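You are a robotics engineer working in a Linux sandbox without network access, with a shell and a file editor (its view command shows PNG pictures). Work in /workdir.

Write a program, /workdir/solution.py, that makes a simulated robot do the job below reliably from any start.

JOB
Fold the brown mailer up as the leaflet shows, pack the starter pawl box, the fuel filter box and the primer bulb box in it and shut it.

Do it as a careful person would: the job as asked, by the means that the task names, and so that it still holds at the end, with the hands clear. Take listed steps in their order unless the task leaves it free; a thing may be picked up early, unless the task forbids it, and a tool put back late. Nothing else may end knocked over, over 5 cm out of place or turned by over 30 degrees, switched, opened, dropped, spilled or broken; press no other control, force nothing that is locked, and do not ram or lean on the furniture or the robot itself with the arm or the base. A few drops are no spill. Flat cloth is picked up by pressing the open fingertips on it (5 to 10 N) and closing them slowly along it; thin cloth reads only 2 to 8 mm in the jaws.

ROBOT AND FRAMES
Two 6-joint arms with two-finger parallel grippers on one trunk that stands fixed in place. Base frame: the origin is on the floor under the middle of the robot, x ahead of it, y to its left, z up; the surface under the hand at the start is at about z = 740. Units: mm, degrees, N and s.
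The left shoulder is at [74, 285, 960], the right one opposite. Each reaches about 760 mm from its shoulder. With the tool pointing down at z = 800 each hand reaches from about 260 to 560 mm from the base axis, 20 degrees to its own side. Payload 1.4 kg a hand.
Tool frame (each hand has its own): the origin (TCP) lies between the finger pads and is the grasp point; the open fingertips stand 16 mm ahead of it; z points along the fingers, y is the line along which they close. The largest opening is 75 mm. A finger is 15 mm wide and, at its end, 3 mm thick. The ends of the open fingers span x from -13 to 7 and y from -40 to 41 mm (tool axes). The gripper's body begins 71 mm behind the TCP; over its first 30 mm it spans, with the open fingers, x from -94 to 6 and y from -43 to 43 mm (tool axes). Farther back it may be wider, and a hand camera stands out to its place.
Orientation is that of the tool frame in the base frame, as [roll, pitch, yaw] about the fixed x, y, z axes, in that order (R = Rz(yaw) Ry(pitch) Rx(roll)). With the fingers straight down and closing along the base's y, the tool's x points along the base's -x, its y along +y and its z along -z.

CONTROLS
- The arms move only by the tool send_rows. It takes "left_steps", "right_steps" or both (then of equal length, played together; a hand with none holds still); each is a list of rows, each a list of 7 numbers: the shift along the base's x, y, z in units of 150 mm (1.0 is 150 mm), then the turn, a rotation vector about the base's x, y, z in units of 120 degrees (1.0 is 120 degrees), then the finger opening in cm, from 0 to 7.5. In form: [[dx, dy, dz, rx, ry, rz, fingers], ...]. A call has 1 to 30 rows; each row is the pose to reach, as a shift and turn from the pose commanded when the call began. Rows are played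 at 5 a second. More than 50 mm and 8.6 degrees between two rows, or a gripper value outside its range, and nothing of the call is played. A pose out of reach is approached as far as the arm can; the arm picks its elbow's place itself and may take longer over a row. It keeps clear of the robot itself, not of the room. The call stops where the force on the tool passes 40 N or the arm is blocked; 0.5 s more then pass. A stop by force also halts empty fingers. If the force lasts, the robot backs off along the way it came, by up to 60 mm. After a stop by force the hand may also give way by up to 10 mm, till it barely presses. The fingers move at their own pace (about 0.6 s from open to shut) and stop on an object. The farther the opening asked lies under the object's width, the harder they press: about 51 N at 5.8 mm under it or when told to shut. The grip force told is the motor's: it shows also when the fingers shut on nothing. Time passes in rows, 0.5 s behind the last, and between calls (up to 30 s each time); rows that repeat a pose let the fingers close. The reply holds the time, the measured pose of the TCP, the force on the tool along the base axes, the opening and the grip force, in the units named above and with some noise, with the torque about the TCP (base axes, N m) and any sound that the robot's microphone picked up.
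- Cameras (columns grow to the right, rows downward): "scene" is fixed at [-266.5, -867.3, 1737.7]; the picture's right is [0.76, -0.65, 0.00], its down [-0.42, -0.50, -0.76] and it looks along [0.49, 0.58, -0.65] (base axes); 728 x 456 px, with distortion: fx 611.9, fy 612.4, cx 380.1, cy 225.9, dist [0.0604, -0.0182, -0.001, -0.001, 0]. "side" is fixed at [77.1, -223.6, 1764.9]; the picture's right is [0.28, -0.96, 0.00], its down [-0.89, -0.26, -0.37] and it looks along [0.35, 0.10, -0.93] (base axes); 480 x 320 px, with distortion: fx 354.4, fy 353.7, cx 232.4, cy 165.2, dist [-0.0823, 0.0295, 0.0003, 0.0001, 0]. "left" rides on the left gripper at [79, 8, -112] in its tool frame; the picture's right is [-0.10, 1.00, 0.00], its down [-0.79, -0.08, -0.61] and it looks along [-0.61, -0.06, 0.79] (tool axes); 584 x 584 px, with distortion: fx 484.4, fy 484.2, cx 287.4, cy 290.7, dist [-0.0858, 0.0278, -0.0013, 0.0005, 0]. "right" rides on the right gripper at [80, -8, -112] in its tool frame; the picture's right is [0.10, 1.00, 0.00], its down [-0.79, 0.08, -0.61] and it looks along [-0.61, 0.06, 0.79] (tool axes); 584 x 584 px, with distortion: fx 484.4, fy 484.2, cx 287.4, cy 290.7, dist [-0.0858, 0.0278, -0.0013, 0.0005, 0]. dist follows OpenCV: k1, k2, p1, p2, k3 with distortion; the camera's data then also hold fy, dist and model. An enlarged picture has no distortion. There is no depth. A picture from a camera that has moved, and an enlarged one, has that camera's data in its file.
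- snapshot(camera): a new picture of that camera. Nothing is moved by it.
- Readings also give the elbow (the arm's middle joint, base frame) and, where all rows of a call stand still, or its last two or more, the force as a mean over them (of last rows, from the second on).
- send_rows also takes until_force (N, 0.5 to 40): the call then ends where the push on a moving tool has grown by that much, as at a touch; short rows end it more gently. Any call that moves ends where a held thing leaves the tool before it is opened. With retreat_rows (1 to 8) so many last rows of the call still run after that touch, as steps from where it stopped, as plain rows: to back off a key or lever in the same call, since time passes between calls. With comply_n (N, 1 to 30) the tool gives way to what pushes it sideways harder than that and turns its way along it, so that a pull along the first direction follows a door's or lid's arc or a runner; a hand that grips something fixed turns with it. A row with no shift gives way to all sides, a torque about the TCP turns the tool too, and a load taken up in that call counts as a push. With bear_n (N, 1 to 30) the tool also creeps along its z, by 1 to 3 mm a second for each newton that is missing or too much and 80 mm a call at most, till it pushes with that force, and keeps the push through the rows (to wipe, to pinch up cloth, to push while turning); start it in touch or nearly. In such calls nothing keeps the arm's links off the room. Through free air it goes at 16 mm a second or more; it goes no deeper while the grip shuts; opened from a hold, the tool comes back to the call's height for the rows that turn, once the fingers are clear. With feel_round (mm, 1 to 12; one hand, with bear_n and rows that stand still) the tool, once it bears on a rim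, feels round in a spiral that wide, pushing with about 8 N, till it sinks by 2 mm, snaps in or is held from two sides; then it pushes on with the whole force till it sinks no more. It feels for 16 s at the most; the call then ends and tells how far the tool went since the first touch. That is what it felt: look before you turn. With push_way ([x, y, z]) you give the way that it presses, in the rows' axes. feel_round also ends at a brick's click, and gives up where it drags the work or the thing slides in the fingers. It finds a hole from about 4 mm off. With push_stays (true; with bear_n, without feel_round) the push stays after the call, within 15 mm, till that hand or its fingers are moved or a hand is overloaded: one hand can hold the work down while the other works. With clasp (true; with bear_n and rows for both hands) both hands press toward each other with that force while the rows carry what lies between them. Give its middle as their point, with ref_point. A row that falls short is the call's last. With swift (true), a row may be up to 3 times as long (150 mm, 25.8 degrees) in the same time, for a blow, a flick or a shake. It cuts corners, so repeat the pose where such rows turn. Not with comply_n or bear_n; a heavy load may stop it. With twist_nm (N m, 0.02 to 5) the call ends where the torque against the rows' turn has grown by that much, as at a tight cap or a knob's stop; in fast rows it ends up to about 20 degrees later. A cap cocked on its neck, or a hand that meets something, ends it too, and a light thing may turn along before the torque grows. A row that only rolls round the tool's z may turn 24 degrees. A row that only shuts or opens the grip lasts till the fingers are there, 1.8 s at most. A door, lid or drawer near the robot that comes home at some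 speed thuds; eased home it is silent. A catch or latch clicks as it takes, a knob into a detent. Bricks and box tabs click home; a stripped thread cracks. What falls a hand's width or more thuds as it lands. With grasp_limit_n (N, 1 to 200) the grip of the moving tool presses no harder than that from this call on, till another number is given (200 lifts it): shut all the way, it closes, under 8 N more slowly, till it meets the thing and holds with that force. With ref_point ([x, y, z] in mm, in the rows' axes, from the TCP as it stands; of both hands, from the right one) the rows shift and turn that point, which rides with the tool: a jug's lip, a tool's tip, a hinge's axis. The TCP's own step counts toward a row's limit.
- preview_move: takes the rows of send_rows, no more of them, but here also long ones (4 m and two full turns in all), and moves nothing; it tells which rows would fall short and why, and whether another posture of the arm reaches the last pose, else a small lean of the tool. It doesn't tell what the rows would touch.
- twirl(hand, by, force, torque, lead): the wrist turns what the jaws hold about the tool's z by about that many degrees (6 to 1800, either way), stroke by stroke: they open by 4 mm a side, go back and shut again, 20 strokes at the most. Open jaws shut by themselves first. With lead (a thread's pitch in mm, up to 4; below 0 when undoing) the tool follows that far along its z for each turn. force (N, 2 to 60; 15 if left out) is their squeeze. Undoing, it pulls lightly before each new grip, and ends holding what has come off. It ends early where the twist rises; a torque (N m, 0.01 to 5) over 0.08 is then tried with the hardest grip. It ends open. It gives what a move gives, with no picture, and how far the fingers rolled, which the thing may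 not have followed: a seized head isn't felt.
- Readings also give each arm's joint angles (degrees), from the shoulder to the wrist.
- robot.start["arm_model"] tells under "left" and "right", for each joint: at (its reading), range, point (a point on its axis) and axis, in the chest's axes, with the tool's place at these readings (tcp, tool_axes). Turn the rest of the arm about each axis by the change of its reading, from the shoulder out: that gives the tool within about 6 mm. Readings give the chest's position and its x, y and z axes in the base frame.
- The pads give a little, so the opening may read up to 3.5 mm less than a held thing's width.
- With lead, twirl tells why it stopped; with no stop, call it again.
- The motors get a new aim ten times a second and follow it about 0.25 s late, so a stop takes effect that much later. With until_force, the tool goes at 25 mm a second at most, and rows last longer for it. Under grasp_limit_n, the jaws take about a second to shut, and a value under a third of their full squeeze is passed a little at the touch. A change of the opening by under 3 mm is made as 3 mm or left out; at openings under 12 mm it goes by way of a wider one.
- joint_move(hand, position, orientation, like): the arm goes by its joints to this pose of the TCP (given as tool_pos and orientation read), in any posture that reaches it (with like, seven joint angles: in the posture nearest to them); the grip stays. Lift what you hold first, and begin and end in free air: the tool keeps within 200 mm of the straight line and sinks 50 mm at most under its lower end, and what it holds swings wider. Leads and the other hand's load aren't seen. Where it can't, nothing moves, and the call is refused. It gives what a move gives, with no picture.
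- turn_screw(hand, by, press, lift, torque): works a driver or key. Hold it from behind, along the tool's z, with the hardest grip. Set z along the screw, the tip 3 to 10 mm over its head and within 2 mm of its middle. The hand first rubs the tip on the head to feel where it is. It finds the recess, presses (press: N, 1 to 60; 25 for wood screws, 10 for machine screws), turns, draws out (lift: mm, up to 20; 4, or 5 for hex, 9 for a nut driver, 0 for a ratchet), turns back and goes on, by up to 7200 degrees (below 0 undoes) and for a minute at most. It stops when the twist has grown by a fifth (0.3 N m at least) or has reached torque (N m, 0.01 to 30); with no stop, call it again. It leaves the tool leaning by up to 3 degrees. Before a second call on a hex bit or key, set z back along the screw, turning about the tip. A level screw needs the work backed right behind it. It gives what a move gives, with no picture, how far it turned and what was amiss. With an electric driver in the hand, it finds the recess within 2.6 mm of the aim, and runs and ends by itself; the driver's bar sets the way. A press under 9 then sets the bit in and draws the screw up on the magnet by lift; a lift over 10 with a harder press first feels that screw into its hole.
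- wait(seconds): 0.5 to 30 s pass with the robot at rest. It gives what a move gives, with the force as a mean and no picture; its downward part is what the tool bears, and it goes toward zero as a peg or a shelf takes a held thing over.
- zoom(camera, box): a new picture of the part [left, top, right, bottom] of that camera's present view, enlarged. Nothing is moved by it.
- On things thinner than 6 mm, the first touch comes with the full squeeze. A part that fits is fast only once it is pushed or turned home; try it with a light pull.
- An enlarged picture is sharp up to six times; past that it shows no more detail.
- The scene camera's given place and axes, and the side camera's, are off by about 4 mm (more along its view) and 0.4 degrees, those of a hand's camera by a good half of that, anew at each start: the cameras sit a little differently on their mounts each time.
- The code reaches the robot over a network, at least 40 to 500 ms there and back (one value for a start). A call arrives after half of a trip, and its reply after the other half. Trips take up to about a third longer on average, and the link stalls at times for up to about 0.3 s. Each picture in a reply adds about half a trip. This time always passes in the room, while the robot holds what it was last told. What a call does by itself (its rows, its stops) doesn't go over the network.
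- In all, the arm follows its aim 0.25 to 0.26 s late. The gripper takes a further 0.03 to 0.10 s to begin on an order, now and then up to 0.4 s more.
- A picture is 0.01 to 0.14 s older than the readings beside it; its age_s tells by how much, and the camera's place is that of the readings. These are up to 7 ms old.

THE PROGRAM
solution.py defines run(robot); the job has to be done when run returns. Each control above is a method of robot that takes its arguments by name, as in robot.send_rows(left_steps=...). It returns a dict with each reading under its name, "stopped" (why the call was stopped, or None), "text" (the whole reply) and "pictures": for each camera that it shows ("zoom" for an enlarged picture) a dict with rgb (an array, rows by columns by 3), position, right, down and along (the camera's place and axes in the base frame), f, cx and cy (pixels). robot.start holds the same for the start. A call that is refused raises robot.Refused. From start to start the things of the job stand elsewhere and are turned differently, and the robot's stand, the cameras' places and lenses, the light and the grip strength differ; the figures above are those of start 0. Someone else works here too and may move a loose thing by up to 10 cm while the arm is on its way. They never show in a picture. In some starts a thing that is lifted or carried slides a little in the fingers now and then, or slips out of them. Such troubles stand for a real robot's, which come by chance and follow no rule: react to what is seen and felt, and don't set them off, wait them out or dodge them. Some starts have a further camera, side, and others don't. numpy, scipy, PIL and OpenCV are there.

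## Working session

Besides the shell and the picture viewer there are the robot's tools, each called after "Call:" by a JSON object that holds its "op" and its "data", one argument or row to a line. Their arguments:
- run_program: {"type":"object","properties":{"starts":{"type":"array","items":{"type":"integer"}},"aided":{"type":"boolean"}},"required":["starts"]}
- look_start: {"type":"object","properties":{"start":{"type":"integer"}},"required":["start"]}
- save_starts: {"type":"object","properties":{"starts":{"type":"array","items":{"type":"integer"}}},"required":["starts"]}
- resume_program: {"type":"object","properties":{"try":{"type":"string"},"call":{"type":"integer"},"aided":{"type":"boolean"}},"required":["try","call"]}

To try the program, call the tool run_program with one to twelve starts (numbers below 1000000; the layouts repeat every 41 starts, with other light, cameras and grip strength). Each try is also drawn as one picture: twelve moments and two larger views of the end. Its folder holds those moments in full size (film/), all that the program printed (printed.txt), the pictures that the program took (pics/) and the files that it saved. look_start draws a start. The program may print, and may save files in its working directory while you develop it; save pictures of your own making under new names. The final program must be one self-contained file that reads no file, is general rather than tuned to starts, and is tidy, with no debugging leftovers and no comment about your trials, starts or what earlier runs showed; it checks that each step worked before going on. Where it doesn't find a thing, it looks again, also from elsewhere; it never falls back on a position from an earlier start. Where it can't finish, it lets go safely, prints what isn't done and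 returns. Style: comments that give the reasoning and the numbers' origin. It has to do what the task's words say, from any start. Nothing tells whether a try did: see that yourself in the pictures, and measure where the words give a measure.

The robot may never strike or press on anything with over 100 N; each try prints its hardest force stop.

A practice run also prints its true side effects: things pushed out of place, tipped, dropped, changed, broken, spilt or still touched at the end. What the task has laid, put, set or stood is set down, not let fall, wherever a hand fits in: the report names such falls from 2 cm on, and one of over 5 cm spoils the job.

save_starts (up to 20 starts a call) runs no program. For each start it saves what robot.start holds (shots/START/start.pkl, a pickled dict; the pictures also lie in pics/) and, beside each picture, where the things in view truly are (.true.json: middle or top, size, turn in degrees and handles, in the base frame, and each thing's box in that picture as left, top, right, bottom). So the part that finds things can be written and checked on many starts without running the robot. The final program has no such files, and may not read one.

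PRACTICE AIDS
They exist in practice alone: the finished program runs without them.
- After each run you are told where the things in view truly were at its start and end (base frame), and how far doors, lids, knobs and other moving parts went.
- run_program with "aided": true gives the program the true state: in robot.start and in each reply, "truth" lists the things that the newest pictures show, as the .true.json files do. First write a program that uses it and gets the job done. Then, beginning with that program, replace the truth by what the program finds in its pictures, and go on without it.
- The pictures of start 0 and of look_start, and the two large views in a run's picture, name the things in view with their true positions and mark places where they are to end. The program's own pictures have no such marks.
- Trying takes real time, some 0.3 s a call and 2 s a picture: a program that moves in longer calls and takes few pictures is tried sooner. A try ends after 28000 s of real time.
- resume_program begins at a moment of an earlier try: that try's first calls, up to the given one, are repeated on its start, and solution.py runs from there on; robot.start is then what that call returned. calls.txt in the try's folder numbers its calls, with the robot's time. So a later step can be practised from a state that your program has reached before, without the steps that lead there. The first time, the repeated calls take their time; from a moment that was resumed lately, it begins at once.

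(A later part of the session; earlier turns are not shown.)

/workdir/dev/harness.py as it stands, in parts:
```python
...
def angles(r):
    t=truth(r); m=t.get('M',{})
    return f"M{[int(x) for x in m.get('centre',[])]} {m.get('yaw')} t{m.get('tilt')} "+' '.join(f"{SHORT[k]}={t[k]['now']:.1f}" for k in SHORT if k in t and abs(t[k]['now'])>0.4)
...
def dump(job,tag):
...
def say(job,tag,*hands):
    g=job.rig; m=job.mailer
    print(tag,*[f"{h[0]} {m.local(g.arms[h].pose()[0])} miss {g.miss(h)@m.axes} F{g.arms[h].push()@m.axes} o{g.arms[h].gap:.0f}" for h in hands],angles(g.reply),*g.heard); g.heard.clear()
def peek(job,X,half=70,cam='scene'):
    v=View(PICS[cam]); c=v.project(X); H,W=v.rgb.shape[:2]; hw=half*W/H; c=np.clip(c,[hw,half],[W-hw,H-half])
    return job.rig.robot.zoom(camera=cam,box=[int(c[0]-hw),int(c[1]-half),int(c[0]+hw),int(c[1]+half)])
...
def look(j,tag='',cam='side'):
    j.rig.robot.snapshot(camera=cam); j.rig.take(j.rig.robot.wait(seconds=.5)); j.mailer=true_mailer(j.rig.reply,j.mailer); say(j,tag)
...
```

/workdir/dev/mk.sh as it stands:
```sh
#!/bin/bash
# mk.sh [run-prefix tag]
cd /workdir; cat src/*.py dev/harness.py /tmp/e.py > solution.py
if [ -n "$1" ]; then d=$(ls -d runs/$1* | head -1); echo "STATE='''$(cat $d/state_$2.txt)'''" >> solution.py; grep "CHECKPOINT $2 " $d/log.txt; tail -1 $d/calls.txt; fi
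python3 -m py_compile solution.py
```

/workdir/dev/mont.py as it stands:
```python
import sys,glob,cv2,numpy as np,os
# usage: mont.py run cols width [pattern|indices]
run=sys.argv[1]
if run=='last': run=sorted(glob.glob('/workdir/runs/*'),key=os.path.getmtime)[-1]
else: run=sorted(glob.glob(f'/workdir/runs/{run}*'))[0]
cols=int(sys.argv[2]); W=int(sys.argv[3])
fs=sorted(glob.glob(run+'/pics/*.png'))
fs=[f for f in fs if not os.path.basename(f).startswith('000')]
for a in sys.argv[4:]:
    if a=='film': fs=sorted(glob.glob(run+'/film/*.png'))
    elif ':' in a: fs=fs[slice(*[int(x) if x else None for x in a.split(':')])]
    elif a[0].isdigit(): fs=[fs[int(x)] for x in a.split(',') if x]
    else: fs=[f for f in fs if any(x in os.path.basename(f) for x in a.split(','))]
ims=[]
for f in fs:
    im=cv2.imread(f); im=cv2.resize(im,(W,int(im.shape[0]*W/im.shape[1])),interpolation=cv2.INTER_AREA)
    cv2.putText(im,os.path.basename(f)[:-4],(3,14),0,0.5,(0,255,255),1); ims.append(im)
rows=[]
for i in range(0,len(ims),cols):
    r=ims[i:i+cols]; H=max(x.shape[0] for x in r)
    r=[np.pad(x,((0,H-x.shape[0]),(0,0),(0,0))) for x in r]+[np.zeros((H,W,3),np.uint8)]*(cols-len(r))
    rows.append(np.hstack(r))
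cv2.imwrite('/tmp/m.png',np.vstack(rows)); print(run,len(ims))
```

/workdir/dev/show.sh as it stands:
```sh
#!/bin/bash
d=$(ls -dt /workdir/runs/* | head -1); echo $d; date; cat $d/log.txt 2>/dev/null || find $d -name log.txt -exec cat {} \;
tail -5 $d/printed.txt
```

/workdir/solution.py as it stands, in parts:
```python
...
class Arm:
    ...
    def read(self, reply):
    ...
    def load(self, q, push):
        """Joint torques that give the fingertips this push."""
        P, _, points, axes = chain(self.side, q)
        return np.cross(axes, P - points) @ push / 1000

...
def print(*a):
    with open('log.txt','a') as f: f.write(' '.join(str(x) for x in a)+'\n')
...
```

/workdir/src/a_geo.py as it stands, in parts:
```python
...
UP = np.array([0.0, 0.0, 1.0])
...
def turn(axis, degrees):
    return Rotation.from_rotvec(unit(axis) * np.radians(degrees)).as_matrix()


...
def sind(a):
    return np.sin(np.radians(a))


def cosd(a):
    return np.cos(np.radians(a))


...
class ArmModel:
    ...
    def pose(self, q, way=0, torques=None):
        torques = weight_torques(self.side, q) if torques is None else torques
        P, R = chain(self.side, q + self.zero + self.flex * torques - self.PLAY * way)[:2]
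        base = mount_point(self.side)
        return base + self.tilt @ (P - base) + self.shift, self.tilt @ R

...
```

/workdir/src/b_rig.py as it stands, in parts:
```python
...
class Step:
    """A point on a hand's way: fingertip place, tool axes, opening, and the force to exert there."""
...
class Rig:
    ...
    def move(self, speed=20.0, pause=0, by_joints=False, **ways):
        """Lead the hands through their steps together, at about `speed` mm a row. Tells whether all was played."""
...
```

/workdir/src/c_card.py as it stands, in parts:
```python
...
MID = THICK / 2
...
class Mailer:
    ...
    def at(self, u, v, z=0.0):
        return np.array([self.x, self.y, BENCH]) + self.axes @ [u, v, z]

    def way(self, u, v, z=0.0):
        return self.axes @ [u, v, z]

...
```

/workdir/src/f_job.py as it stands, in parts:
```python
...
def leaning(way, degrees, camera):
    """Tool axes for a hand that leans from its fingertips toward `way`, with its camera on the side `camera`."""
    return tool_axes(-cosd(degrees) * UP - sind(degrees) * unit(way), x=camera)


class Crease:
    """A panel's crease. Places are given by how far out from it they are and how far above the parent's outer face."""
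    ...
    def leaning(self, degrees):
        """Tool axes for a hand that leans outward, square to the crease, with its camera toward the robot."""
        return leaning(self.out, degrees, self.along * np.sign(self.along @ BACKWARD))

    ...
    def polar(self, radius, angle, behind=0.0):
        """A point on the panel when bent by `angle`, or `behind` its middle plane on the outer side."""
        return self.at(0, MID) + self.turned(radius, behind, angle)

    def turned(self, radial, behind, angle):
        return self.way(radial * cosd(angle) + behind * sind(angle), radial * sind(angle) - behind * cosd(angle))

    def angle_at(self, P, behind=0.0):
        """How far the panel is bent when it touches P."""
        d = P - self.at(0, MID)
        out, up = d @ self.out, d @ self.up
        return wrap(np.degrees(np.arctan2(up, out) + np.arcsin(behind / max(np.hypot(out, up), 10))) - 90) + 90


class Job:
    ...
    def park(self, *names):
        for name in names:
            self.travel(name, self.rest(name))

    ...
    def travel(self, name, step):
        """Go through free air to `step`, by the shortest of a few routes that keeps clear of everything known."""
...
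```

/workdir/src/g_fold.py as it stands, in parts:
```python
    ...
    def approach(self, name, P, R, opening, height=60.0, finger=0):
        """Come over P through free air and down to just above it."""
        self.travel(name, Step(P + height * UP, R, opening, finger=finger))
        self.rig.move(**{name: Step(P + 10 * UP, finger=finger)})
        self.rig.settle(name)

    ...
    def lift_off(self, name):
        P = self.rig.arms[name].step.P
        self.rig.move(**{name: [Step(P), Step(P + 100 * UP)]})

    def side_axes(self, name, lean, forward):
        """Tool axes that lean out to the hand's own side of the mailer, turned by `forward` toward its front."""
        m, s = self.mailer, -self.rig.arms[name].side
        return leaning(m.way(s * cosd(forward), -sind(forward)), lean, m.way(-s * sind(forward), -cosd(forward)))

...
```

```bash
cd /workdir && dev/show.sh; python3 dev/mont.py last 3 520 zoom,side,right
```

```text
/workdir/runs/048_start2
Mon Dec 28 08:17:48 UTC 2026
travel right 0.0 1 [122.4  -9.9]
nudged back r [85.1 47.2 33.5] miss [  1.1 -16.3  -6. ] F[-1.1  0.1 -0.5] o0 M[409, 6, 741] -87.0 t0 F=66.4 B=68.8 RT=0.9 RI=0.9 RFe=92.3 RBe=113.9 LBe=-0.6 Rw=1.4
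left r [129.1  81.7  39.4] miss [ 0.1 -0.8 -1. ] F[ 0.4 -0.3  0.4] o0 M[410, 7, 741] -86.0 t0 F=66.4 B=56.7 RT=0.9 RI=0.9 RFe=92.3 RBe=79.3 LBe=-0.6 Rw=1.4
travel right -2.0 2 [15.3 19.2]
nudged front r [ 84.9 -53.7  45.4] miss [0.9 9.8 5.9] F[0.9 0.1 1.3] o0 M[410, 7, 741] -86.0 t0 F=92.4 B=56.8 RT=0.9 RI=0.9 RFe=92.3 RBe=79.3 LBe=-0.6
left r [128.4 -82.8  41.1] miss [-0.6 -0.4  0.7] F[ 0.7 -0.6  0.6] o0 M[410, 7, 741] -86.0 t0 F=83.5 B=56.8 RT=0.9 RI=0.9 RFe=92.2 RBe=79.3 LBe=-0.6
travel right 0.0 2 [12.6  6.1]
edge r [192.8  -1.7   3.7] miss [-1.  -1.7  1.3] F[-5.1 -0.3 -4.1] o71 M[410, 7, 741] -86.0 t0 F=83.5 B=56.8 RT=0.9 RI=0.9 RFe=92.2 RBe=79.3 LBe=-0.6
crack 5 4 r126.7 r [189.5  -0.5  12.8] miss [-3.8 -0.5 -1.5] F[-4.5 -0.4  1.7] o71 M[410, 7, 741] -86.0 t0 F=83.5 B=57.0 RO=2.7 RT=1.9 RI=1.6 RFe=92.2 RBe=79.3 LBe=-0.6
crack 10 10 r126.5 r [187.8  -1.   26. ] miss [-4.2 -1.   0.4] F[-4.8 -0.2  0.9] o71 M[410, 7, 741] -86.0 t0 F=83.5 B=57.0 RO=5.0 RT=5.5 RI=5.1 RFe=92.2 RBe=79.3 LBe=-0.6
crack 15 15 r125.3 r [184.6  -1.3  35.6] miss [-5.  -1.3 -1.1] F[-4.6 -0.3  1.7] o71 M[410, 7, 741] -86.0 t0 F=83.5 B=57.0 RO=5.7 RT=9.6 RI=9.1 RFe=92.2 RBe=79.3 LBe=-0.6
crack 20 20 r124.1 r [180.2  -1.7  46.2] miss [-6.  -1.7 -1.4] F[-4.4 -0.4  2.3] o70 M[410, 7, 741] -86.0 t0 F=83.5 B=57.0 RO=7.6 RT=12.8 RI=12.3 RFe=92.2 RBe=79.3 LBe=-0.6
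crack 25 27 r123.1 r [173.8  -1.8  58.8] miss [-8.2 -1.8  0.7] F[-4.3 -0.  -0.1] o70 M[410, 7, 741] -86.0 t0 F=83.5 B=57.0 RO=12.4 RT=14.6 RI=13.8 RFe=92.2 RBe=79.3 LBe=-0.6
best 26.56217736962506
cracked r [198.5  -1.9  68.8] miss [ 0.6 -1.9 -2.4] F[0.1 0.1 0.7] o70 M[410, 7, 741] -86.0 t0 F=83.4 B=57.1 RO=0.8 RT=-0.6 RI=-0.7 RFe=92.2 RBe=79.3 LBe=-0.6
CHECKPOINT crackR clock 437.2 calls 18
under r [224.2   9.9   2.3] miss [20.9  9.9 -2.7] F[-8.1 -0.4 -4.6] o0 M[410, 7, 741] -86.0 t0 F=83.4 B=57.1 RO=0.8 RT=-0.5 RI=-0.6 RFe=92.2 LFe=-4.6 LBe=-0.6
sweep 105 15 M150 lag -2.0 at 16 r [197.2  -2.9  24.9] miss [-3.9 -2.9  1.1] F[-0.  -0.   1.1] o0 M[410, 7, 741] -86.0 t0 F=83.4 B=57.3 RO=0.6 RFe=92.2 RBe=79.3 LFe=-4.6 LBe=-0.6
sweep 100 30 M121 lag -3.8 at 32 r [184.5  -1.8  49.8] miss [-2.9 -1.8  2.7] F[-0.1  0.1  0.4] o0 M[410, 7, 741] -86.0 t0 F=83.4 B=57.3 RO=0.6 RFe=92.2 RBe=79.3 LFe=-4.6 LBe=-0.6
sweep 85 45 M76 lag -2.6 at 47 r [159.   -2.6  58.8] miss [-3.  -2.6  0.7] F[-0.1  0.   0. ] o0 M[410, 7, 741] -86.0 t0 F=83.4 B=57.3 RO=0.6 RFe=92.2 RBe=79.3 LFe=-4.6 LBe=-0.6
sweep 55 60 M49 lag -3.1 at 63 r [127.4  -2.3  48.2] miss [-2.7 -2.3  1.5] F[-0.3 -0.  -0.2] o0 M[410, 7, 741] -86.0 t0 F=83.4 B=57.3 RO=0.6 RFe=92.2 RBe=79.3 LFe=-4.6 LBe=-0.6
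sweep 48 75 M25 lag -2.0 at 77 r [113.7  -3.1  47.3] miss [-1.8 -3.1  0.7] F[-0.2  0.4 -0.2] o0 M[410, 7, 741] -86.0 t0 F=83.4 B=57.3 RO=0.6 RFe=92.2 RBe=79.3 LFe=-4.6 LBe=-0.6
sweep 48 90 M9 lag -0.3 at 90 r [103.   -2.2  47.4] miss [-0.3 -2.2 -2.1] F[-0.3 -0.  -0.5] o0 M[410, 7, 741] -86.0 t0 F=83.4 B=57.3 RO=0.6 RFe=92.2 RBe=79.3 LFe=-4.6 LBe=-0.6
CHECKPOINT upR clock 451.0 calls 28
/workdir/runs/048_start2 4
```

View /tmp/m.png

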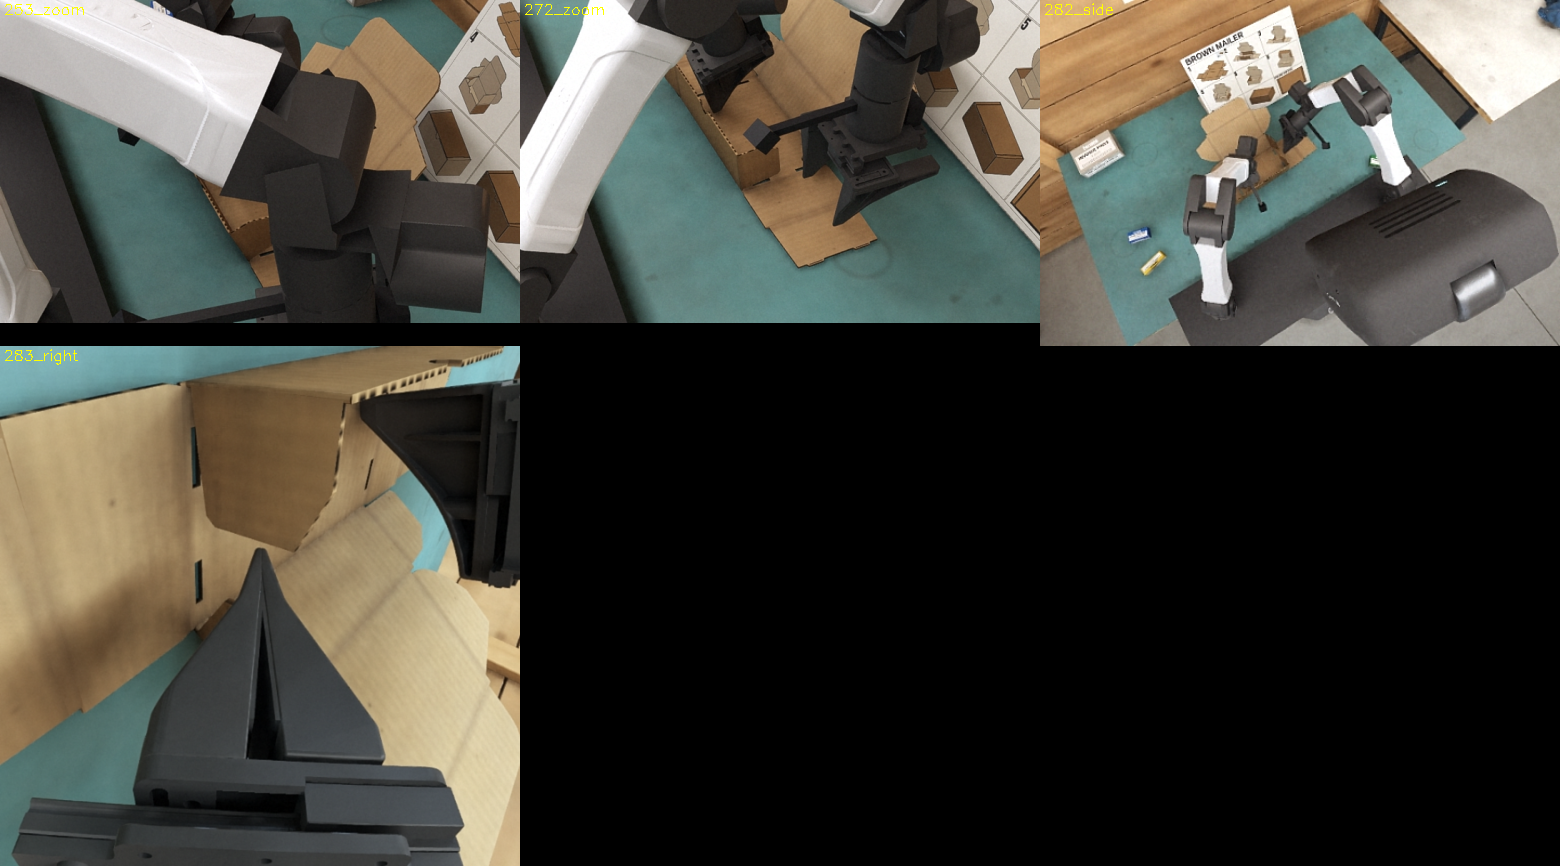

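```bash
cd /workdir && cat > /tmp/e.py <<'EOF'
def nudge(j,name):
    rig,m=j.rig,j.mailer; s=-rig.arms[name].side
    c=Crease(m,'back',s*115)
    R=lambda a: turn(m.way(1,0),(a-90)*.7)@j.side_axes(name,55,-8)
    j.travel(name,Step(c.polar(125,45,8)+m.way(s*45,0,10),R(45),0))
    rig.move(**{name:[Step(c.polar(125,45,8)),Step(c.polar(125,68,8),R(68)),Step(c.polar(125,89,8),R(89),push=c.turned(0,-1,90))]},speed=20)
    say(j,'nudged back',name)
    rig.move(**{name:[Step(c.polar(125,76,8)),Step(c.polar(125,76,8)+m.way(s*70,0,10))]})
    say(j,'left',name); m.angles.update(back=78)
    c=Crease(m,'front',s*80); R=j.side_axes(name,40,50)
    j.travel(name,Step(c.polar(38,42,10)+m.way(s*25,0,10),R,0))
    rig.move(**{name:[Step(c.polar(38,42,8)),Step(c.polar(38,70,8)),Step(c.polar(38,88,7),push=c.turned(0,-1.5,90))]},speed=12)
    say(j,'nudged front',name)
    rig.move(**{name:[Step(c.polar(38,60,8)),Step(c.polar(38,60,8)+m.way(s*45,0,10))]})
    say(j,'left',name)
    m.angles.update(front=83,back=78)
def scoop(j,name,c,radius,squeeze,lift):
    rig,arm=j.rig,j.rig.arms[name]
    R=c.leaning(4); f=np.sign(R[:,1]@c.out)
    j.approach(name,c.at(radius+12,0),R,70,40,f)
    rig.move(**{name:[Step(c.at(radius+12,0),push=-3*UP,finger=f),Step(c.at(radius,0),push=c.way(-squeeze,-4),finger=f)]},speed=8,pause=1)
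    say(j,'edge',name)
    for a,lean,r,sq in ((5,4,0,1),(10,8,1,1),(15,20,2,1),(19,35,4,.9),(22,50,6,.7),(27,52,16,.4),(32,52,28,.3)):
        rig.move(**{name:Step(c.polar(radius-r,a,1),c.leaning(lean),push=c.turned(-squeeze*sq,-lift*min(1,.17+a/15),a),finger=f)},speed=14)
        P,R=arm.pose(); tip=P+f*arm.gap/2*R[:,1]
        say(j,f'scoop {a} {c.angle_at(tip,1):.0f} r{np.linalg.norm(tip-c.at(0,MID)):.1f}',name)
    for a in (45,60,75,90):
        rig.move(**{name:Step(c.polar(102,a,1),c.leaning(52),push=c.turned(0,-1.5,a),finger=f)},speed=14); say(j,f'up {a}',name)
def experiment(robot,j,g,m):
    nudge(j,'right'); dump(j,'nudged')
    name='right'; c=Crease(m,'outerR',0)
    scoop(j,name,c,130.4,6,2)
    peek(j,j.mailer.at(100,0,30),110); robot.snapshot(camera='right')
    dump(j,'upR')
EOF
dev/mk.sh 047 earsR
```

```text
CHECKPOINT earsR clock 400.8 calls 55
210 401.2 s zoom
```

Call:
{"op": "resume_program", "data": {
  "try": "047_start2",
  "call": 210,
  "aided": true
}}

```text
start 2: the program ran to its end; ended at 402 s after 1 calls; force stops 0; side effects: order is still touched; picture: runs/049_start2/film.png
truly, at the start (base frame, mm): brown mailer middle [376.0, -56.0, 741.0], turned 164.0 degrees; starter pawl box middle [261.0, 216.0, 751.0], turned 105.0 degrees; brown mailer inside top [375.0, -60.0, 743.0], turned 164.0 degrees; fuel filter box middle [390.0, 234.0, 752.0], turned -103.0 degrees; primer bulb box middle [212.0, -384.0, 750.0], turned -133.0 degrees; brown mailer right front ear middle [285.0, 60.0, 741.0], turned to -0.0 degrees (shut 90.0, open 0.0); brown mailer back wall middle [352.0, -141.0, 741.0], turned to -0.0 degrees (shut 90.0, open 0.0); brown mailer lid middle [328.0, -224.0, 741.0], turned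 to -0.0 degrees (shut 90.0, open 0.0); brown mailer right back ear middle [237.0, -106.0, 741.0], turned to 0.0 degrees (shut 90.0, open 0.0); brown mailer right lid wing middle [222.0, -194.0, 741.0], turned to 0.0 degrees (shut 90.0, open 0.0); brown mailer front wall middle [400.0, 28.0, 741.0], turned to 0.0 degrees (shut 90.0, open 0.0); brown mailer right outer wall middle [251.0, -20.0, 741.0], turned to -0.0 degrees (shut 90.0, open 0.0); brown mailer tuck flap middle [305.0, -303.0, 741.0], turned to -0.0 degrees (shut 90.0, open 0.0); brown mailer right wall top middle [217.0, -11.0, 741.0], turned to 0.0 degrees (shut 90.0, open 0.0); brown mailer right inner wall middle [185.0, -1.0, 741.0], turned to 0.0 degrees (shut 90.0, open 0.0); brown mailer left lid wing middle [434.0, -255.0, 741.0], turned to 0.0 degrees (shut 90.0, open 0.0)
truly, at the end (base frame, mm): brown mailer middle [408.0, 4.0, 741.0], turned -88.0 degrees; starter pawl box middle [308.0, 466.0, 751.0], turned 105.0 degrees; brown mailer inside top [412.0, 4.0, 743.0], turned -88.0 degrees; fuel filter box middle [418.0, 472.0, 752.0], turned -103.0 degrees; primer bulb box middle [212.0, -384.0, 750.0], turned -133.0 degrees; brown mailer front wall middle [339.0, 2.0, 770.0], turned to 66.3 degrees (shut 90.0, open 0.0); brown mailer left front ear middle [334.0, 122.0, 768.0], turned to -4.6 degrees (shut 90.0, open 0.0); brown mailer left outer wall middle [404.0, 134.0, 742.0], turned to 0.1 degrees (shut 90.0, open 0.0); brown mailer back wall middle [481.0, 6.0, 768.0], turned to 57.2 degrees (shut 90.0, open 0.0); brown mailer left wall top middle [403.0, 169.0, 742.0], turned to 0.2 degrees (shut 90.0, open 0.0); brown mailer left back ear middle [477.0, 126.0, 767.0], turned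 to -0.6 degrees (shut 90.0, open 0.0); brown mailer right front ear middle [365.0, -91.0, 779.0], turned to 92.3 degrees (shut 90.0, open 0.0); brown mailer left inner wall middle [402.0, 203.0, 742.0], turned to 0.2 degrees (shut 90.0, open 0.0); brown mailer right back ear middle [462.0, -94.0, 780.0], turned to 79.3 degrees (shut 90.0, open 0.0); brown mailer lid middle [530.0, 7.0, 839.0], turned to -3.1 degrees (shut 90.0, open 0.0); brown mailer left lid wing middle [527.0, 118.0, 839.0], turned to -0.0 degrees (shut 90.0, open 0.0)
truly, parts that move: brown mailer right front ear turns from 90 (shut) to 0 (open) degrees: -0 at the start, -0 to 92.3 on the way, 92.3 at the end; brown mailer back wall turns from 90 (shut) to 0 (open) degrees: -0 at the start, -0 to 57.2 on the way, 57.2 at the end; brown mailer lid turns from 90 (shut) to 0 (open) degrees: -0 at the start, -3.1 to -0 on the way, -3.1 at the end; brown mailer right back ear turns from 90 (shut) to 0 (open) degrees: 0 at the start, 0 to 79.3 on the way, 79.3 at the end; brown mailer right lid wing turns from 90 (shut) to 0 (open) degrees: 0 at the start, 0 to 0 on the way, 0 at the end; brown mailer front wall turns from 90 (shut) to 0 (open) degrees: 0 at the start, 0 to 66.3 on the way, 66.3 at the end; brown mailer right outer wall turns from 90 (shut) to 0 (open) degrees: -0 at the start, -0 to -0 on the way, -0 at the end; brown mailer tuck flap turns from 90 (shut) to 0 (open) degrees: -0 at the start, -0 to -0 on the way, -0 at the end
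```

```bash
cd /workdir && dev/show.sh; python3 dev/mont.py last 2 520 zoom,side,right 1:
```

```text
/workdir/runs/049_start2
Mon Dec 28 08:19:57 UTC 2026
vel(name,Step(c.polar(125,45,8)+m.way(s*45,0,10),R(45),0))
    ~~~~~~~~^^^^^^^^^^^^^^^^^^^^^^^^^^^^^^^^^^^^^^^^^^^^^^^^^^^^^^^
  File "solution.py", line 771, in travel
    first, last = (self.rig.solve(name, end.P, end.R) for end in ends)
    ^^^^^^^^^^^
  File "solution.py", line 771, in <genexpr>
    first, last = (self.rig.solve(name, end.P, end.R) for end in ends)
                   ~~~~~~~~~~~~~~^^^^^^^^^^^^^^^^^^^^
  File "solution.py", line 332, in solve
    raise Trouble(f"the {name} hand cannot reach {np.round(P)}")
<run_path>.Trouble: the right hand cannot reach [ 564. -151.  834.]

takenTraceback (most recent call last):
  File "/workdir/dev/mont.py", line 23, in <module>
    cv2.imwrite('/tmp/m.png',np.vstack(rows)); print(run,len(ims))
                             ~~~~~~~~~^^^^^^
    return _nx.concatenate(arrs, 0, dtype=dtype, casting=casting)
           ~~~~~~~~~~~~~~~^^^^^^^^^^^^^^^^^^^^^^^^^^^^^^^^^^^^^^^
ValueError: need at least one array to concatenate
```

View /tmp/m.png

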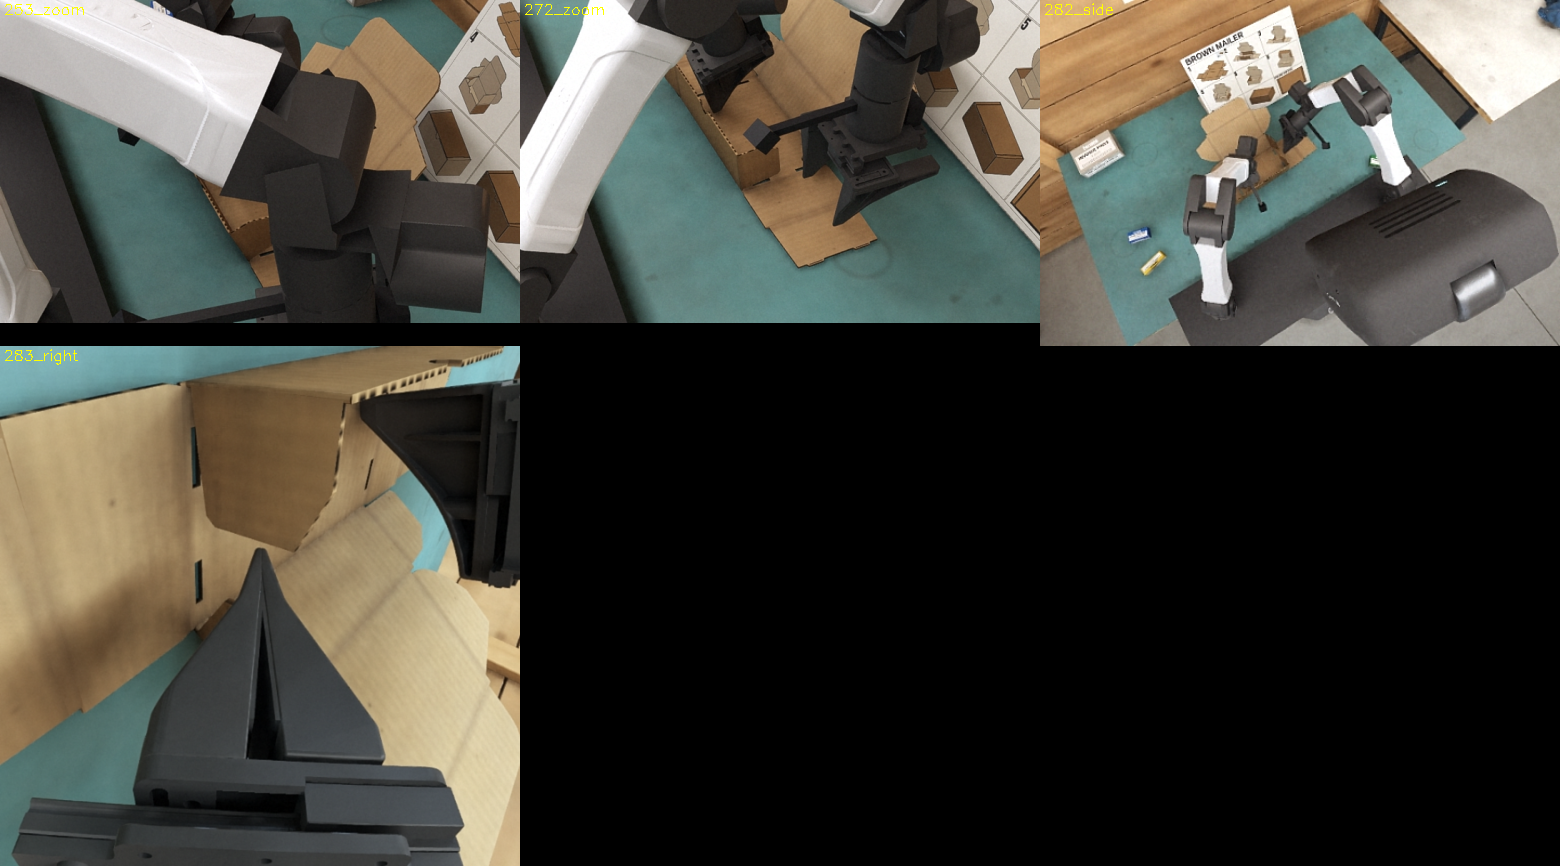

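```bash
cd /workdir && python3 - <<'EOF'
import pickle
L=pickle.load(open('runs/047_start2/rec.pkl','rb'))
print([ (n,list(r.keys())) for n,k,r in L[-2:]])
print(L[-3][2]['text'])
EOF
cat > dev/dry.py <<'EOF'
# dry.py run-prefix : plays solution.py on a kinematic stand-in, from the last reply of that run
import sys,pickle,glob,os,runpy,numpy as np,copy
from scipy.spatial.transform import Rotation
os.makedirs('/tmp/dry',exist_ok=True); d=sorted(glob.glob(f'/workdir/runs/{sys.argv[1]}*'))[0]
L=pickle.load(open(d+'/rec.pkl','rb')); os.chdir('/tmp/dry'); open('log.txt','w')
G=runpy.run_path('/workdir/solution.py')
last=[r for n,k,r in L if 'left_tool_pos' in r][-1]
pics={}
for n,k,r in L: pics.update(r.get('pictures',{}))
base=pickle.load(open('/workdir/shots/2/start.pkl','rb'))['pictures']
class Fake:
    class Refused(Exception): pass
    def __init__(s):
        s.r=dict(last,stopped=None,text='',pictures={**base,**pics,'zoom':base['scene']}); s.start=s.r; s.n=0; s.t0=s.r['clock']
        s.cmd={}
        if 'STATE' in G:
            j=G['restore'](s,G['STATE'])
            for n,a in j.rig.arms.items():
                P,R=G['chain'](a.side,a.aim)[:2]; s.cmd[n]=(P-16*R[:,2],R)
    def out(s,dt):
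        s.r=dict(s.r,clock=s.r['clock']+dt); s.n+=1
        for n,(P,R) in s.cmd.items(): s.r[n+'_tool_pos']=list(P); s.r[n+'_orientation']=list(Rotation.from_matrix(R).as_euler('xyz',degrees=True))
        return dict(s.r)
    def joint_move(s,hand,position,orientation,like=None):
        s.cmd[hand]=np.array(position),Rotation.from_euler('xyz',orientation,degrees=True).as_matrix(); return s.out(3)
    def send_rows(s,**k):
        for n in('left','right'):
            if n+'_steps' in k:
                rows=k[n+'_steps']; r=np.array(rows[-1]); P,R=s.cmd[n]; s.cmd[n]=P+150*r[:3],Rotation.from_rotvec(np.radians(120*r[3:6])).as_matrix()@R; s.r[n+'_opening']=r[6]*10
        return s.out(.8+.2*len(rows))
    def wait(s,seconds): return s.out(seconds+.3)
    def snapshot(s,**k): return s.out(.4)
    zoom=snapshot
f=Fake(); G['run'](f); t=open('log.txt').read()
print(t if len(sys.argv)>2 else '\n'.join(l for l in t.split('\n') if ' miss [' not in l)); print('calls',f.n,'time',round(f.r['clock']-f.t0))
EOF
sed -i 's/R=lambda a: turn(m.way(1,0),(a-90)\*.7)@j.side_axes(name,55,-8)/R=lambda a: j.side_axes(name,58,8)/; s/polar(125,/polar(105,/g' /tmp/e.py; sed -i 's/c=Crease(m,.back.,s\*115)/c=Crease(m,"back",s*108)/' /tmp/e.py; dev/mk.sh 047 earsR; python3 dev/dry.py 047
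```

```text
[('wait', ['stopped', 'text', 'clock', 'left_tool_pos', 'left_orientation', 'left_ft_force', 'left_mean force', 'left_wrist_torque', 'left_opening', 'left_grip_force', 'left_joint angles', 'left_elbow', 'right_tool_pos', 'right_orientation', 'right_ft_force', 'right_mean force', 'right_wrist_torque', 'right_opening', 'right_grip_force', 'right_joint angles', 'right_elbow', 'chest position', 'chest axes', 'truth']), ('zoom', ['stopped', 'text', '2.07 times; it has an f, cx and cy of its own', 'truth', 'pictures'])]
taken
CHECKPOINT earsR clock 400.8 calls 55
210 401.2 s zoom
travel right 0.0 1 [122.4  -0.4]
travel right 0.0 2 [34.9 15.6]
CHECKPOINT nudged clock 417.2 calls 7
travel right 0.0 2 [8.8 6.1]
CHECKPOINT upR clock 442.7999999999999 calls 27

calls 27 time 43
```

Call:
{"op": "resume_program", "data": {
  "try": "047_start2",
  "call": 210,
  "aided": true
}}

```text
start 2: the program ran to its end; ended at 444 s after 23 calls; force stops 0; side effects: order is still touched; order right inner is still touched; picture: runs/050_start2/film.png
truly, at the start (base frame, mm): brown mailer middle [376.0, -56.0, 741.0], turned 164.0 degrees; starter pawl box middle [261.0, 216.0, 751.0], turned 105.0 degrees; brown mailer inside top [375.0, -60.0, 743.0], turned 164.0 degrees; fuel filter box middle [390.0, 234.0, 752.0], turned -103.0 degrees; primer bulb box middle [212.0, -384.0, 750.0], turned -133.0 degrees; brown mailer right front ear middle [285.0, 60.0, 741.0], turned to -0.0 degrees (shut 90.0, open 0.0); brown mailer back wall middle [352.0, -141.0, 741.0], turned to -0.0 degrees (shut 90.0, open 0.0); brown mailer lid middle [328.0, -224.0, 741.0], turned to -0.0 degrees (shut 90.0, open 0.0); brown mailer right back ear middle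 [237.0, -106.0, 741.0], turned to 0.0 degrees (shut 90.0, open 0.0); brown mailer right lid wing middle [222.0, -194.0, 741.0], turned to 0.0 degrees (shut 90.0, open 0.0); brown mailer front wall middle [400.0, 28.0, 741.0], turned to 0.0 degrees (shut 90.0, open 0.0); brown mailer right outer wall middle [251.0, -20.0, 741.0], turned to -0.0 degrees (shut 90.0, open 0.0); brown mailer tuck flap middle [305.0, -303.0, 741.0], turned to -0.0 degrees (shut 90.0, open 0.0); brown mailer right wall top middle [217.0, -11.0, 741.0], turned to 0.0 degrees (shut 90.0, open 0.0); brown mailer right inner wall middle [185.0, -1.0, 741.0], turned to 0.0 degrees (shut 90.0, open 0.0); brown mailer left lid wing middle [434.0, -255.0, 741.0], turned to 0.0 degrees (shut 90.0, open 0.0)
truly, at the end (base frame, mm): brown mailer middle [408.0, 5.0, 741.0], turned -88.0 degrees; starter pawl box middle [308.0, 466.0, 751.0], turned 105.0 degrees; brown mailer inside top [412.0, 5.0, 743.0], turned -88.0 degrees; fuel filter box middle [418.0, 472.0, 752.0], turned -103.0 degrees; primer bulb box middle [212.0, -384.0, 750.0], turned -133.0 degrees; brown mailer right inner wall middle [412.0, -93.0, 842.0], turned to 5.2 degrees (shut 90.0, open 0.0); brown mailer front wall middle [348.0, 3.0, 773.0], turned to 83.5 degrees (shut 90.0, open 0.0); brown mailer right wall top middle [412.0, -97.0, 808.0], turned to 6.1 degrees (shut 90.0, open 0.0); brown mailer left front ear middle [342.0, 123.0, 771.0], turned to -4.6 degrees (shut 90.0, open 0.0); brown mailer left outer wall middle [403.0, 135.0, 742.0], turned to 0.1 degrees (shut 90.0, open 0.0); brown mailer right lid wing middle [499.0, -102.0, 856.0], turned to 1.5 degrees (shut 90.0, open 0.0); brown mailer right outer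 wall middle [412.0, -95.0, 773.0], turned to 85.9 degrees (shut 90.0, open 0.0); brown mailer back wall middle [472.0, 7.0, 772.0], turned to 75.7 degrees (shut 90.0, open 0.0); brown mailer right front ear middle [376.0, -90.0, 774.0], turned to 92.3 degrees (shut 90.0, open 0.0); brown mailer right back ear middle [451.0, -89.0, 777.0], turned to 88.2 degrees (shut 90.0, open 0.0); brown mailer left back ear middle [468.0, 127.0, 771.0], turned to -0.6 degrees (shut 90.0, open 0.0)
truly, parts that move: brown mailer right front ear turns from 90 (shut) to 0 (open) degrees: -0 at the start, -0 to 92.3 on the way, 92.3 at the end; brown mailer back wall turns from 90 (shut) to 0 (open) degrees: -0 at the start, -0 to 92.3 on the way, 75.7 at the end; brown mailer lid turns from 90 (shut) to 0 (open) degrees: -0 at the start, -3.1 to -0 on the way, -1.8 at the end; brown mailer right back ear turns from 90 (shut) to 0 (open) degrees: 0 at the start, 0 to 88.2 on the way, 88.2 at the end; brown mailer right lid wing turns from 90 (shut) to 0 (open) degrees: 0 at the start, 0 to 2.9 on the way, 1.5 at the end; brown mailer front wall turns from 90 (shut) to 0 (open) degrees: 0 at the start, 0 to 90.6 on the way, 83.5 at the end; brown mailer right outer wall turns from 90 (shut) to 0 (open) degrees: -0 at the start, -0 to 85.9 on the way, 85.9 at the end; brown mailer tuck flap turns from 90 (shut) to 0 (open) degrees: -0 at the start, -0 to -0 on the way, -0 at the end
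```

```bash
cd /workdir && dev/show.sh; python3 dev/mont.py last 2 520 zoom,side,right 1:
```

```text
/workdir/runs/050_start2
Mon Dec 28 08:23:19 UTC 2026
travel right 0.0 1 [122.4  -0.4]
nudged back r [108.5  62.2 100.4] miss [ 0.5 -4.1 -5.9] F[-0.5 -0.  -0.2] o0 M[408, 4, 741] -88.0 t0 F=66.3 B=92.3 L=-1.8 RT=0.9 RBe=79.3 LFe=-4.6 LBe=-0.6 Rw=2.9
left r [178.1  88.  112.1] miss [ 0.1 -1.6  0.6] F[ 0.3 -0.6  0.2] o0 M[408, 4, 741] -88.0 t0 F=66.3 B=78.1 RT=0.9 RI=0.9 RFe=92.3 RBe=79.3 LFe=-4.6 LBe=-0.6 Rw=1.5
travel right 0.0 2 [34.9 15.6]
nudged front r [ 82.4 -62.   40.3] miss [2.4 2.8 1. ] F[-0.3  0.4 -0.3] o0 M[408, 4, 741] -88.0 t0 F=90.6 B=78.1 RT=0.9 RI=0.9 RFe=92.3 RBe=79.3 LFe=-4.6 LBe=-0.6
left r [124.6 -82.3  40.7] miss [-0.4  0.1  0.3] F[ 0.7 -0.6  0.9] o0 M[408, 4, 741] -88.0 t0 F=83.5 B=78.1 RT=0.9 RI=0.9 RFe=92.3 RBe=79.3 LFe=-4.6 LBe=-0.6
CHECKPOINT nudged clock 418.8 calls 7
travel right 0.0 2 [8.8 6.1]
edge r [191.7  -3.1   3.8] miss [-2.  -3.1  1.4] F[-5.   0.  -3.9] o71 M[408, 4, 741] -88.0 t0 F=83.5 B=78.1 RT=0.9 RI=0.9 RFe=92.3 RBe=79.3 LFe=-4.6 LBe=-0.6
scoop 5 5 r128.1 r [190.8  -0.7  13.7] miss [-2.6 -0.7 -0.6] F[-4.8 -0.3  1.4] o71 M[408, 5, 741] -88.0 t0 F=83.5 B=78.0 RO=3.1 RT=2.3 RI=1.9 RFe=92.3 RBe=79.3 LFe=-4.6 LBe=-0.6
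scoop 10 11 r126.1 r [187.5  -1.2  29.3] miss [-3.7 -1.2  1.5] F[-4.9 -0.1  1.1] o71 M[408, 5, 741] -88.0 t0 F=83.5 B=78.0 RO=3.8 RT=7.4 RI=7.1 RFe=92.3 RBe=79.3 LFe=-4.6 LBe=-0.6
scoop 15 19 r115.1 r [175.4  -2.9  51. ] miss [-14.3  -2.9   5.2] F[-2.5 -0.   1.6] o70 M[408, 5, 741] -88.0 t0 F=83.5 B=78.0 RO=12.6 RT=11.0 RI=10.3 RFe=92.3 RBe=79.3 LFe=-4.6 LBe=-0.6
scoop 19 25 r109.5 r [170.4  -4.6  69.5] miss [-19.1  -4.6   7.7] F[-0.   0.1  1.9] o70 M[408, 5, 741] -88.0 t0 F=83.5 B=78.0 RO=19.0 RT=10.3 RI=9.5 RFe=92.3 RBe=79.3 LFe=-4.6 LBe=-0.6
scoop 22 27 r112.9 r [177.9  -3.4  80.6] miss [-13.6  -3.4   6.6] F[ 0.4 -0.5  1.3] o70 M[408, 5, 741] -88.0 t0 F=83.5 B=78.0 RO=20.4 RT=8.5 RI=7.6 RFe=92.3 RBe=79.3 LFe=-4.6 LBe=-0.6
scoop 27 29 r110.0 r [174.   -2.8  81.7] miss [-5.1 -2.8  1.6] F[-1.6  0.3  0.6] o70 M[408, 5, 741] -88.0 t0 F=83.5 B=78.0 RO=21.8 RT=8.2 RI=7.4 RFe=92.3 RBe=79.3 LFe=-4.6 LBe=-0.6
scoop 32 34 r99.6 r [160.7  -1.8  83.8] miss [-3.4 -1.8  1.3] F[-1.8  0.1  0.3] o70 M[408, 5, 741] -88.0 t0 F=83.5 B=78.0 RO=27.6 RT=7.8 RI=6.9 RFe=92.3 RBe=79.3 LFe=-4.6 LBe=-0.6 Rw=1.5
up 45 r [147.4  -1.9 100.1] miss [-2.2 -1.9 -0.4] F[-0.8  0.1  0.4] o70 M[408, 5, 741] -88.0 t0 F=83.5 B=78.0 RO=40.1 RT=7.4 RI=6.4 RFe=92.3 RBe=79.3 LFe=-4.6 LBe=-0.6 Rw=1.5
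up 60 r [126.1  -1.7 117.8] miss [-2.5 -1.7  0.9] F[-1.1  0.3 -0.2] o70 M[408, 5, 741] -88.0 t0 F=83.5 B=78.0 RO=55.8 RT=7.0 RI=6.1 RFe=92.3 RBe=79.3 LFe=-4.6 LBe=-0.6 Rw=1.5
up 75 r [102.2  -2.2 127.5] miss [-1.9 -2.2  0.2] F[-1.2  0.3 -0.7] o70 M[408, 5, 741] -88.0 t0 F=83.5 B=76.2 RO=70.1 RT=6.9 RI=5.9 RFe=92.3 RBe=83.3 LFe=-4.6 LBe=-0.6 Rw=1.5
up 90 r [ 75.7  -1.2 129.9] miss [-2.  -1.2 -1.1] F[-0.6  0.1 -0.2] o70 M[408, 5, 741] -88.0 t0 F=83.5 B=75.7 RO=85.8 RT=6.3 RI=5.5 RFe=92.3 RBe=88.2 LFe=-4.6 LBe=-0.6 Rw=1.5
CHECKPOINT upR clock 442.4 calls 23
/workdir/runs/050_start2 2
```

View /tmp/m.png

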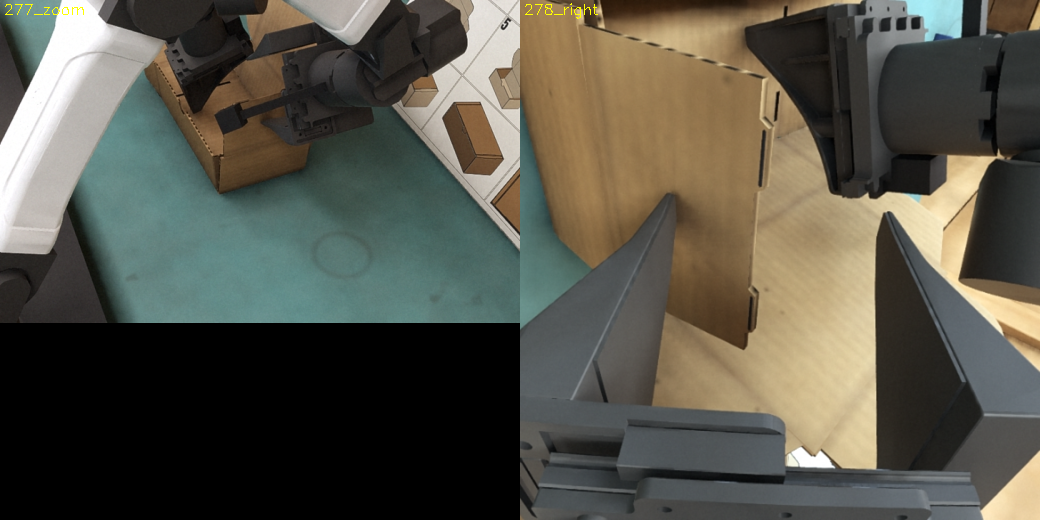

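```bash
cd /workdir && cp /tmp/e.py dev/e_scoop.py && cat > /tmp/e.py <<'EOF'
def experiment(robot,j,g,m):
    name='right'; c=Crease(m,'outerR',0); R=c.leaning(52); f=np.sign(R[:,1]@c.out)
    g.move(right=[Step(c.polar(105,70,1),finger=f),Step(c.polar(110,45,1),finger=f),Step(c.polar(150,40,1),finger=f)]); say(j,'back',name)
    c=Crease(m,'outerR',-12); ax=lambda lean: turn(m.way(1,0),14)@c.leaning(lean)
    g.move(right=[Step(c.polar(150,30,1),ax(48),30,finger=-f),Step(c.polar(108,38,2),finger=-f)]); say(j,'behind',name)
    g.move(right=[Step(c.polar(108,a,2),push=c.turned(0,-1,a),finger=-f) for a in (55,72,90)]); say(j,'up',name)
    for psi,lean,r,F in ((110,45,42,3),(130,45,42,4),(150,42,40,4),(180,30,40,3),(205,15,40,3),(230,3,40,3),(255,0,38,2)):
        t=min(180,psi); H=np.array([7*cosd(t),64.4+7*sind(t)]); tip=H+r*np.array([cosd(psi),sind(psi)])+2*np.array([sind(psi),-cosd(psi)])
        op=min(75,(4-tip[0])/cosd(lean)) if psi>140 else 40
        g.move(right=Step(c.at(*tip),ax(lean),op,push=c.turned(0,-F,psi),finger=-f),speed=12); say(j,f'roll {psi}',name)
        robot.snapshot(camera='right')
        if psi==205: j.lift_off('left'); j.park('left')
    g.move(right=Step(c.at(-3.5,28),opening=0),grasp_limit_n=40,pause=4); say(j,'pinched',name); robot.snapshot(camera='right')
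    g.move(right=Step(opening=40),pause=2); say(j,'released',name); robot.snapshot(camera='right')
    g.move(right=Step(c.at(-3.5,110))); j.park('right'); look(j,'end')
    peek(j,j.mailer.at(100,0,30),110)
    dump(j,'sideR')
EOF
dev/mk.sh 050 upR; python3 dev/dry.py 050
```

```text
CHECKPOINT upR clock 442.4 calls 23
233 443.4 s snapshot
travel left 0.0 1 [ 30.4 124.4]
travel right 0.0 1 [ 39.8 122.4]
end M[408, 5, 741] -88.0 t0 F=83.5 B=75.7 RO=85.8 RT=6.3 RI=5.5 RFe=92.3 RBe=88.2 LFe=-4.6 LBe=-0.6 Rw=1.5
CHECKPOINT sideR clock 478.1999999999997 calls 29

calls 29 time 36
```

Call:
{"op": "resume_program", "data": {
  "try": "050_start2",
  "call": 233,
  "aided": true
}}

```text
start 2: the program ran to its end; ended at 485 s after 29 calls; force stops 0; side effects: none; picture: runs/051_start2/film.png
truly, at the start (base frame, mm): brown mailer middle [376.0, -56.0, 741.0], turned 164.0 degrees; starter pawl box middle [261.0, 216.0, 751.0], turned 105.0 degrees; brown mailer inside top [375.0, -60.0, 743.0], turned 164.0 degrees; fuel filter box middle [390.0, 234.0, 752.0], turned -103.0 degrees; primer bulb box middle [212.0, -384.0, 750.0], turned -133.0 degrees; brown mailer right front ear middle [285.0, 60.0, 741.0], turned to -0.0 degrees (shut 90.0, open 0.0); brown mailer back wall middle [352.0, -141.0, 741.0], turned to -0.0 degrees (shut 90.0, open 0.0); brown mailer lid middle [328.0, -224.0, 741.0], turned to -0.0 degrees (shut 90.0, open 0.0); brown mailer right back ear middle [237.0, -106.0, 741.0], turned to 0.0 degrees (shut 90.0, open 0.0); brown mailer right lid wing middle [222.0, -194.0, 741.0], turned to 0.0 degrees (shut 90.0, open 0.0); brown mailer front wall middle [400.0, 28.0, 741.0], turned to 0.0 degrees (shut 90.0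, open 0.0); brown mailer right outer wall middle [251.0, -20.0, 741.0], turned to -0.0 degrees (shut 90.0, open 0.0); brown mailer tuck flap middle [305.0, -303.0, 741.0], turned to -0.0 degrees (shut 90.0, open 0.0); brown mailer right wall top middle [217.0, -11.0, 741.0], turned to 0.0 degrees (shut 90.0, open 0.0); brown mailer right inner wall middle [185.0, -1.0, 741.0], turned to 0.0 degrees (shut 90.0, open 0.0); brown mailer left lid wing middle [434.0, -255.0, 741.0], turned to 0.0 degrees (shut 90.0, open 0.0)
truly, at the end (base frame, mm): brown mailer middle [405.0, 9.0, 741.0], turned -89.0 degrees; starter pawl box middle [308.0, 466.0, 751.0], turned 105.0 degrees; brown mailer inside top [409.0, 9.0, 743.0], turned -89.0 degrees; fuel filter box middle [418.0, 472.0, 752.0], turned -103.0 degrees; primer bulb box middle [212.0, -384.0, 750.0], turned -133.0 degrees; brown mailer left inner wall middle [402.0, 208.0, 742.0], turned to 0.2 degrees (shut 90.0, open 0.0); brown mailer left front ear middle [341.0, 128.0, 771.0], turned to -4.6 degrees (shut 90.0, open 0.0); brown mailer left wall top middle [403.0, 173.0, 742.0], turned to 0.2 degrees (shut 90.0, open 0.0); brown mailer right wall top middle [407.0, -129.0, 794.0], turned to 31.4 degrees (shut 90.0, open 0.0); brown mailer right inner wall middle [406.0, -104.0, 815.0], turned to 63.7 degrees (shut 90.0, open 0.0); brown mailer left outer wall middle [403.0, 139.0, 742.0], turned to 0.4 degrees (shut 90.0, open 0.0); brown mailer right outer wall middle [407.0, -109.0, 766.0], turned to 51.5 degrees (shut 90.0, open 0.0); brown mailer right front ear middle [371.0, -87.0, 774.0], turned to 90.5 degrees (shut 90.0, open 0.0); brown mailer left lid wing middle [494.0, 120.0, 855.0], turned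 to -0.0 degrees (shut 90.0, open 0.0); brown mailer left back ear middle [468.0, 129.0, 770.0], turned to -0.6 degrees (shut 90.0, open 0.0); brown mailer right lid wing middle [497.0, -100.0, 855.0], turned to 1.4 degrees (shut 90.0, open 0.0)
truly, parts that move: brown mailer right front ear turns from 90 (shut) to 0 (open) degrees: -0 at the start, -0 to 102.1 on the way, 90.5 at the end; brown mailer back wall turns from 90 (shut) to 0 (open) degrees: -0 at the start, -0 to 92.3 on the way, 74.2 at the end; brown mailer lid turns from 90 (shut) to 0 (open) degrees: -0 at the start, -3.1 to -0 on the way, -2 at the end; brown mailer right back ear turns from 90 (shut) to 0 (open) degrees: 0 at the start, 0 to 98.7 on the way, 79.5 at the end; brown mailer right lid wing turns from 90 (shut) to 0 (open) degrees: 0 at the start, 0 to 2.9 on the way, 1.4 at the end; brown mailer front wall turns from 90 (shut) to 0 (open) degrees: 0 at the start, 0 to 90.6 on the way, 83.2 at the end; brown mailer right outer wall turns from 90 (shut) to 0 (open) degrees: -0 at the start, -0 to 91.5 on the way, 51.5 at the end; brown mailer tuck flap turns from 90 (shut) to 0 (open) degrees: -0 at the start, -1.3 to -0 on the way, -1.3 at the end
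```

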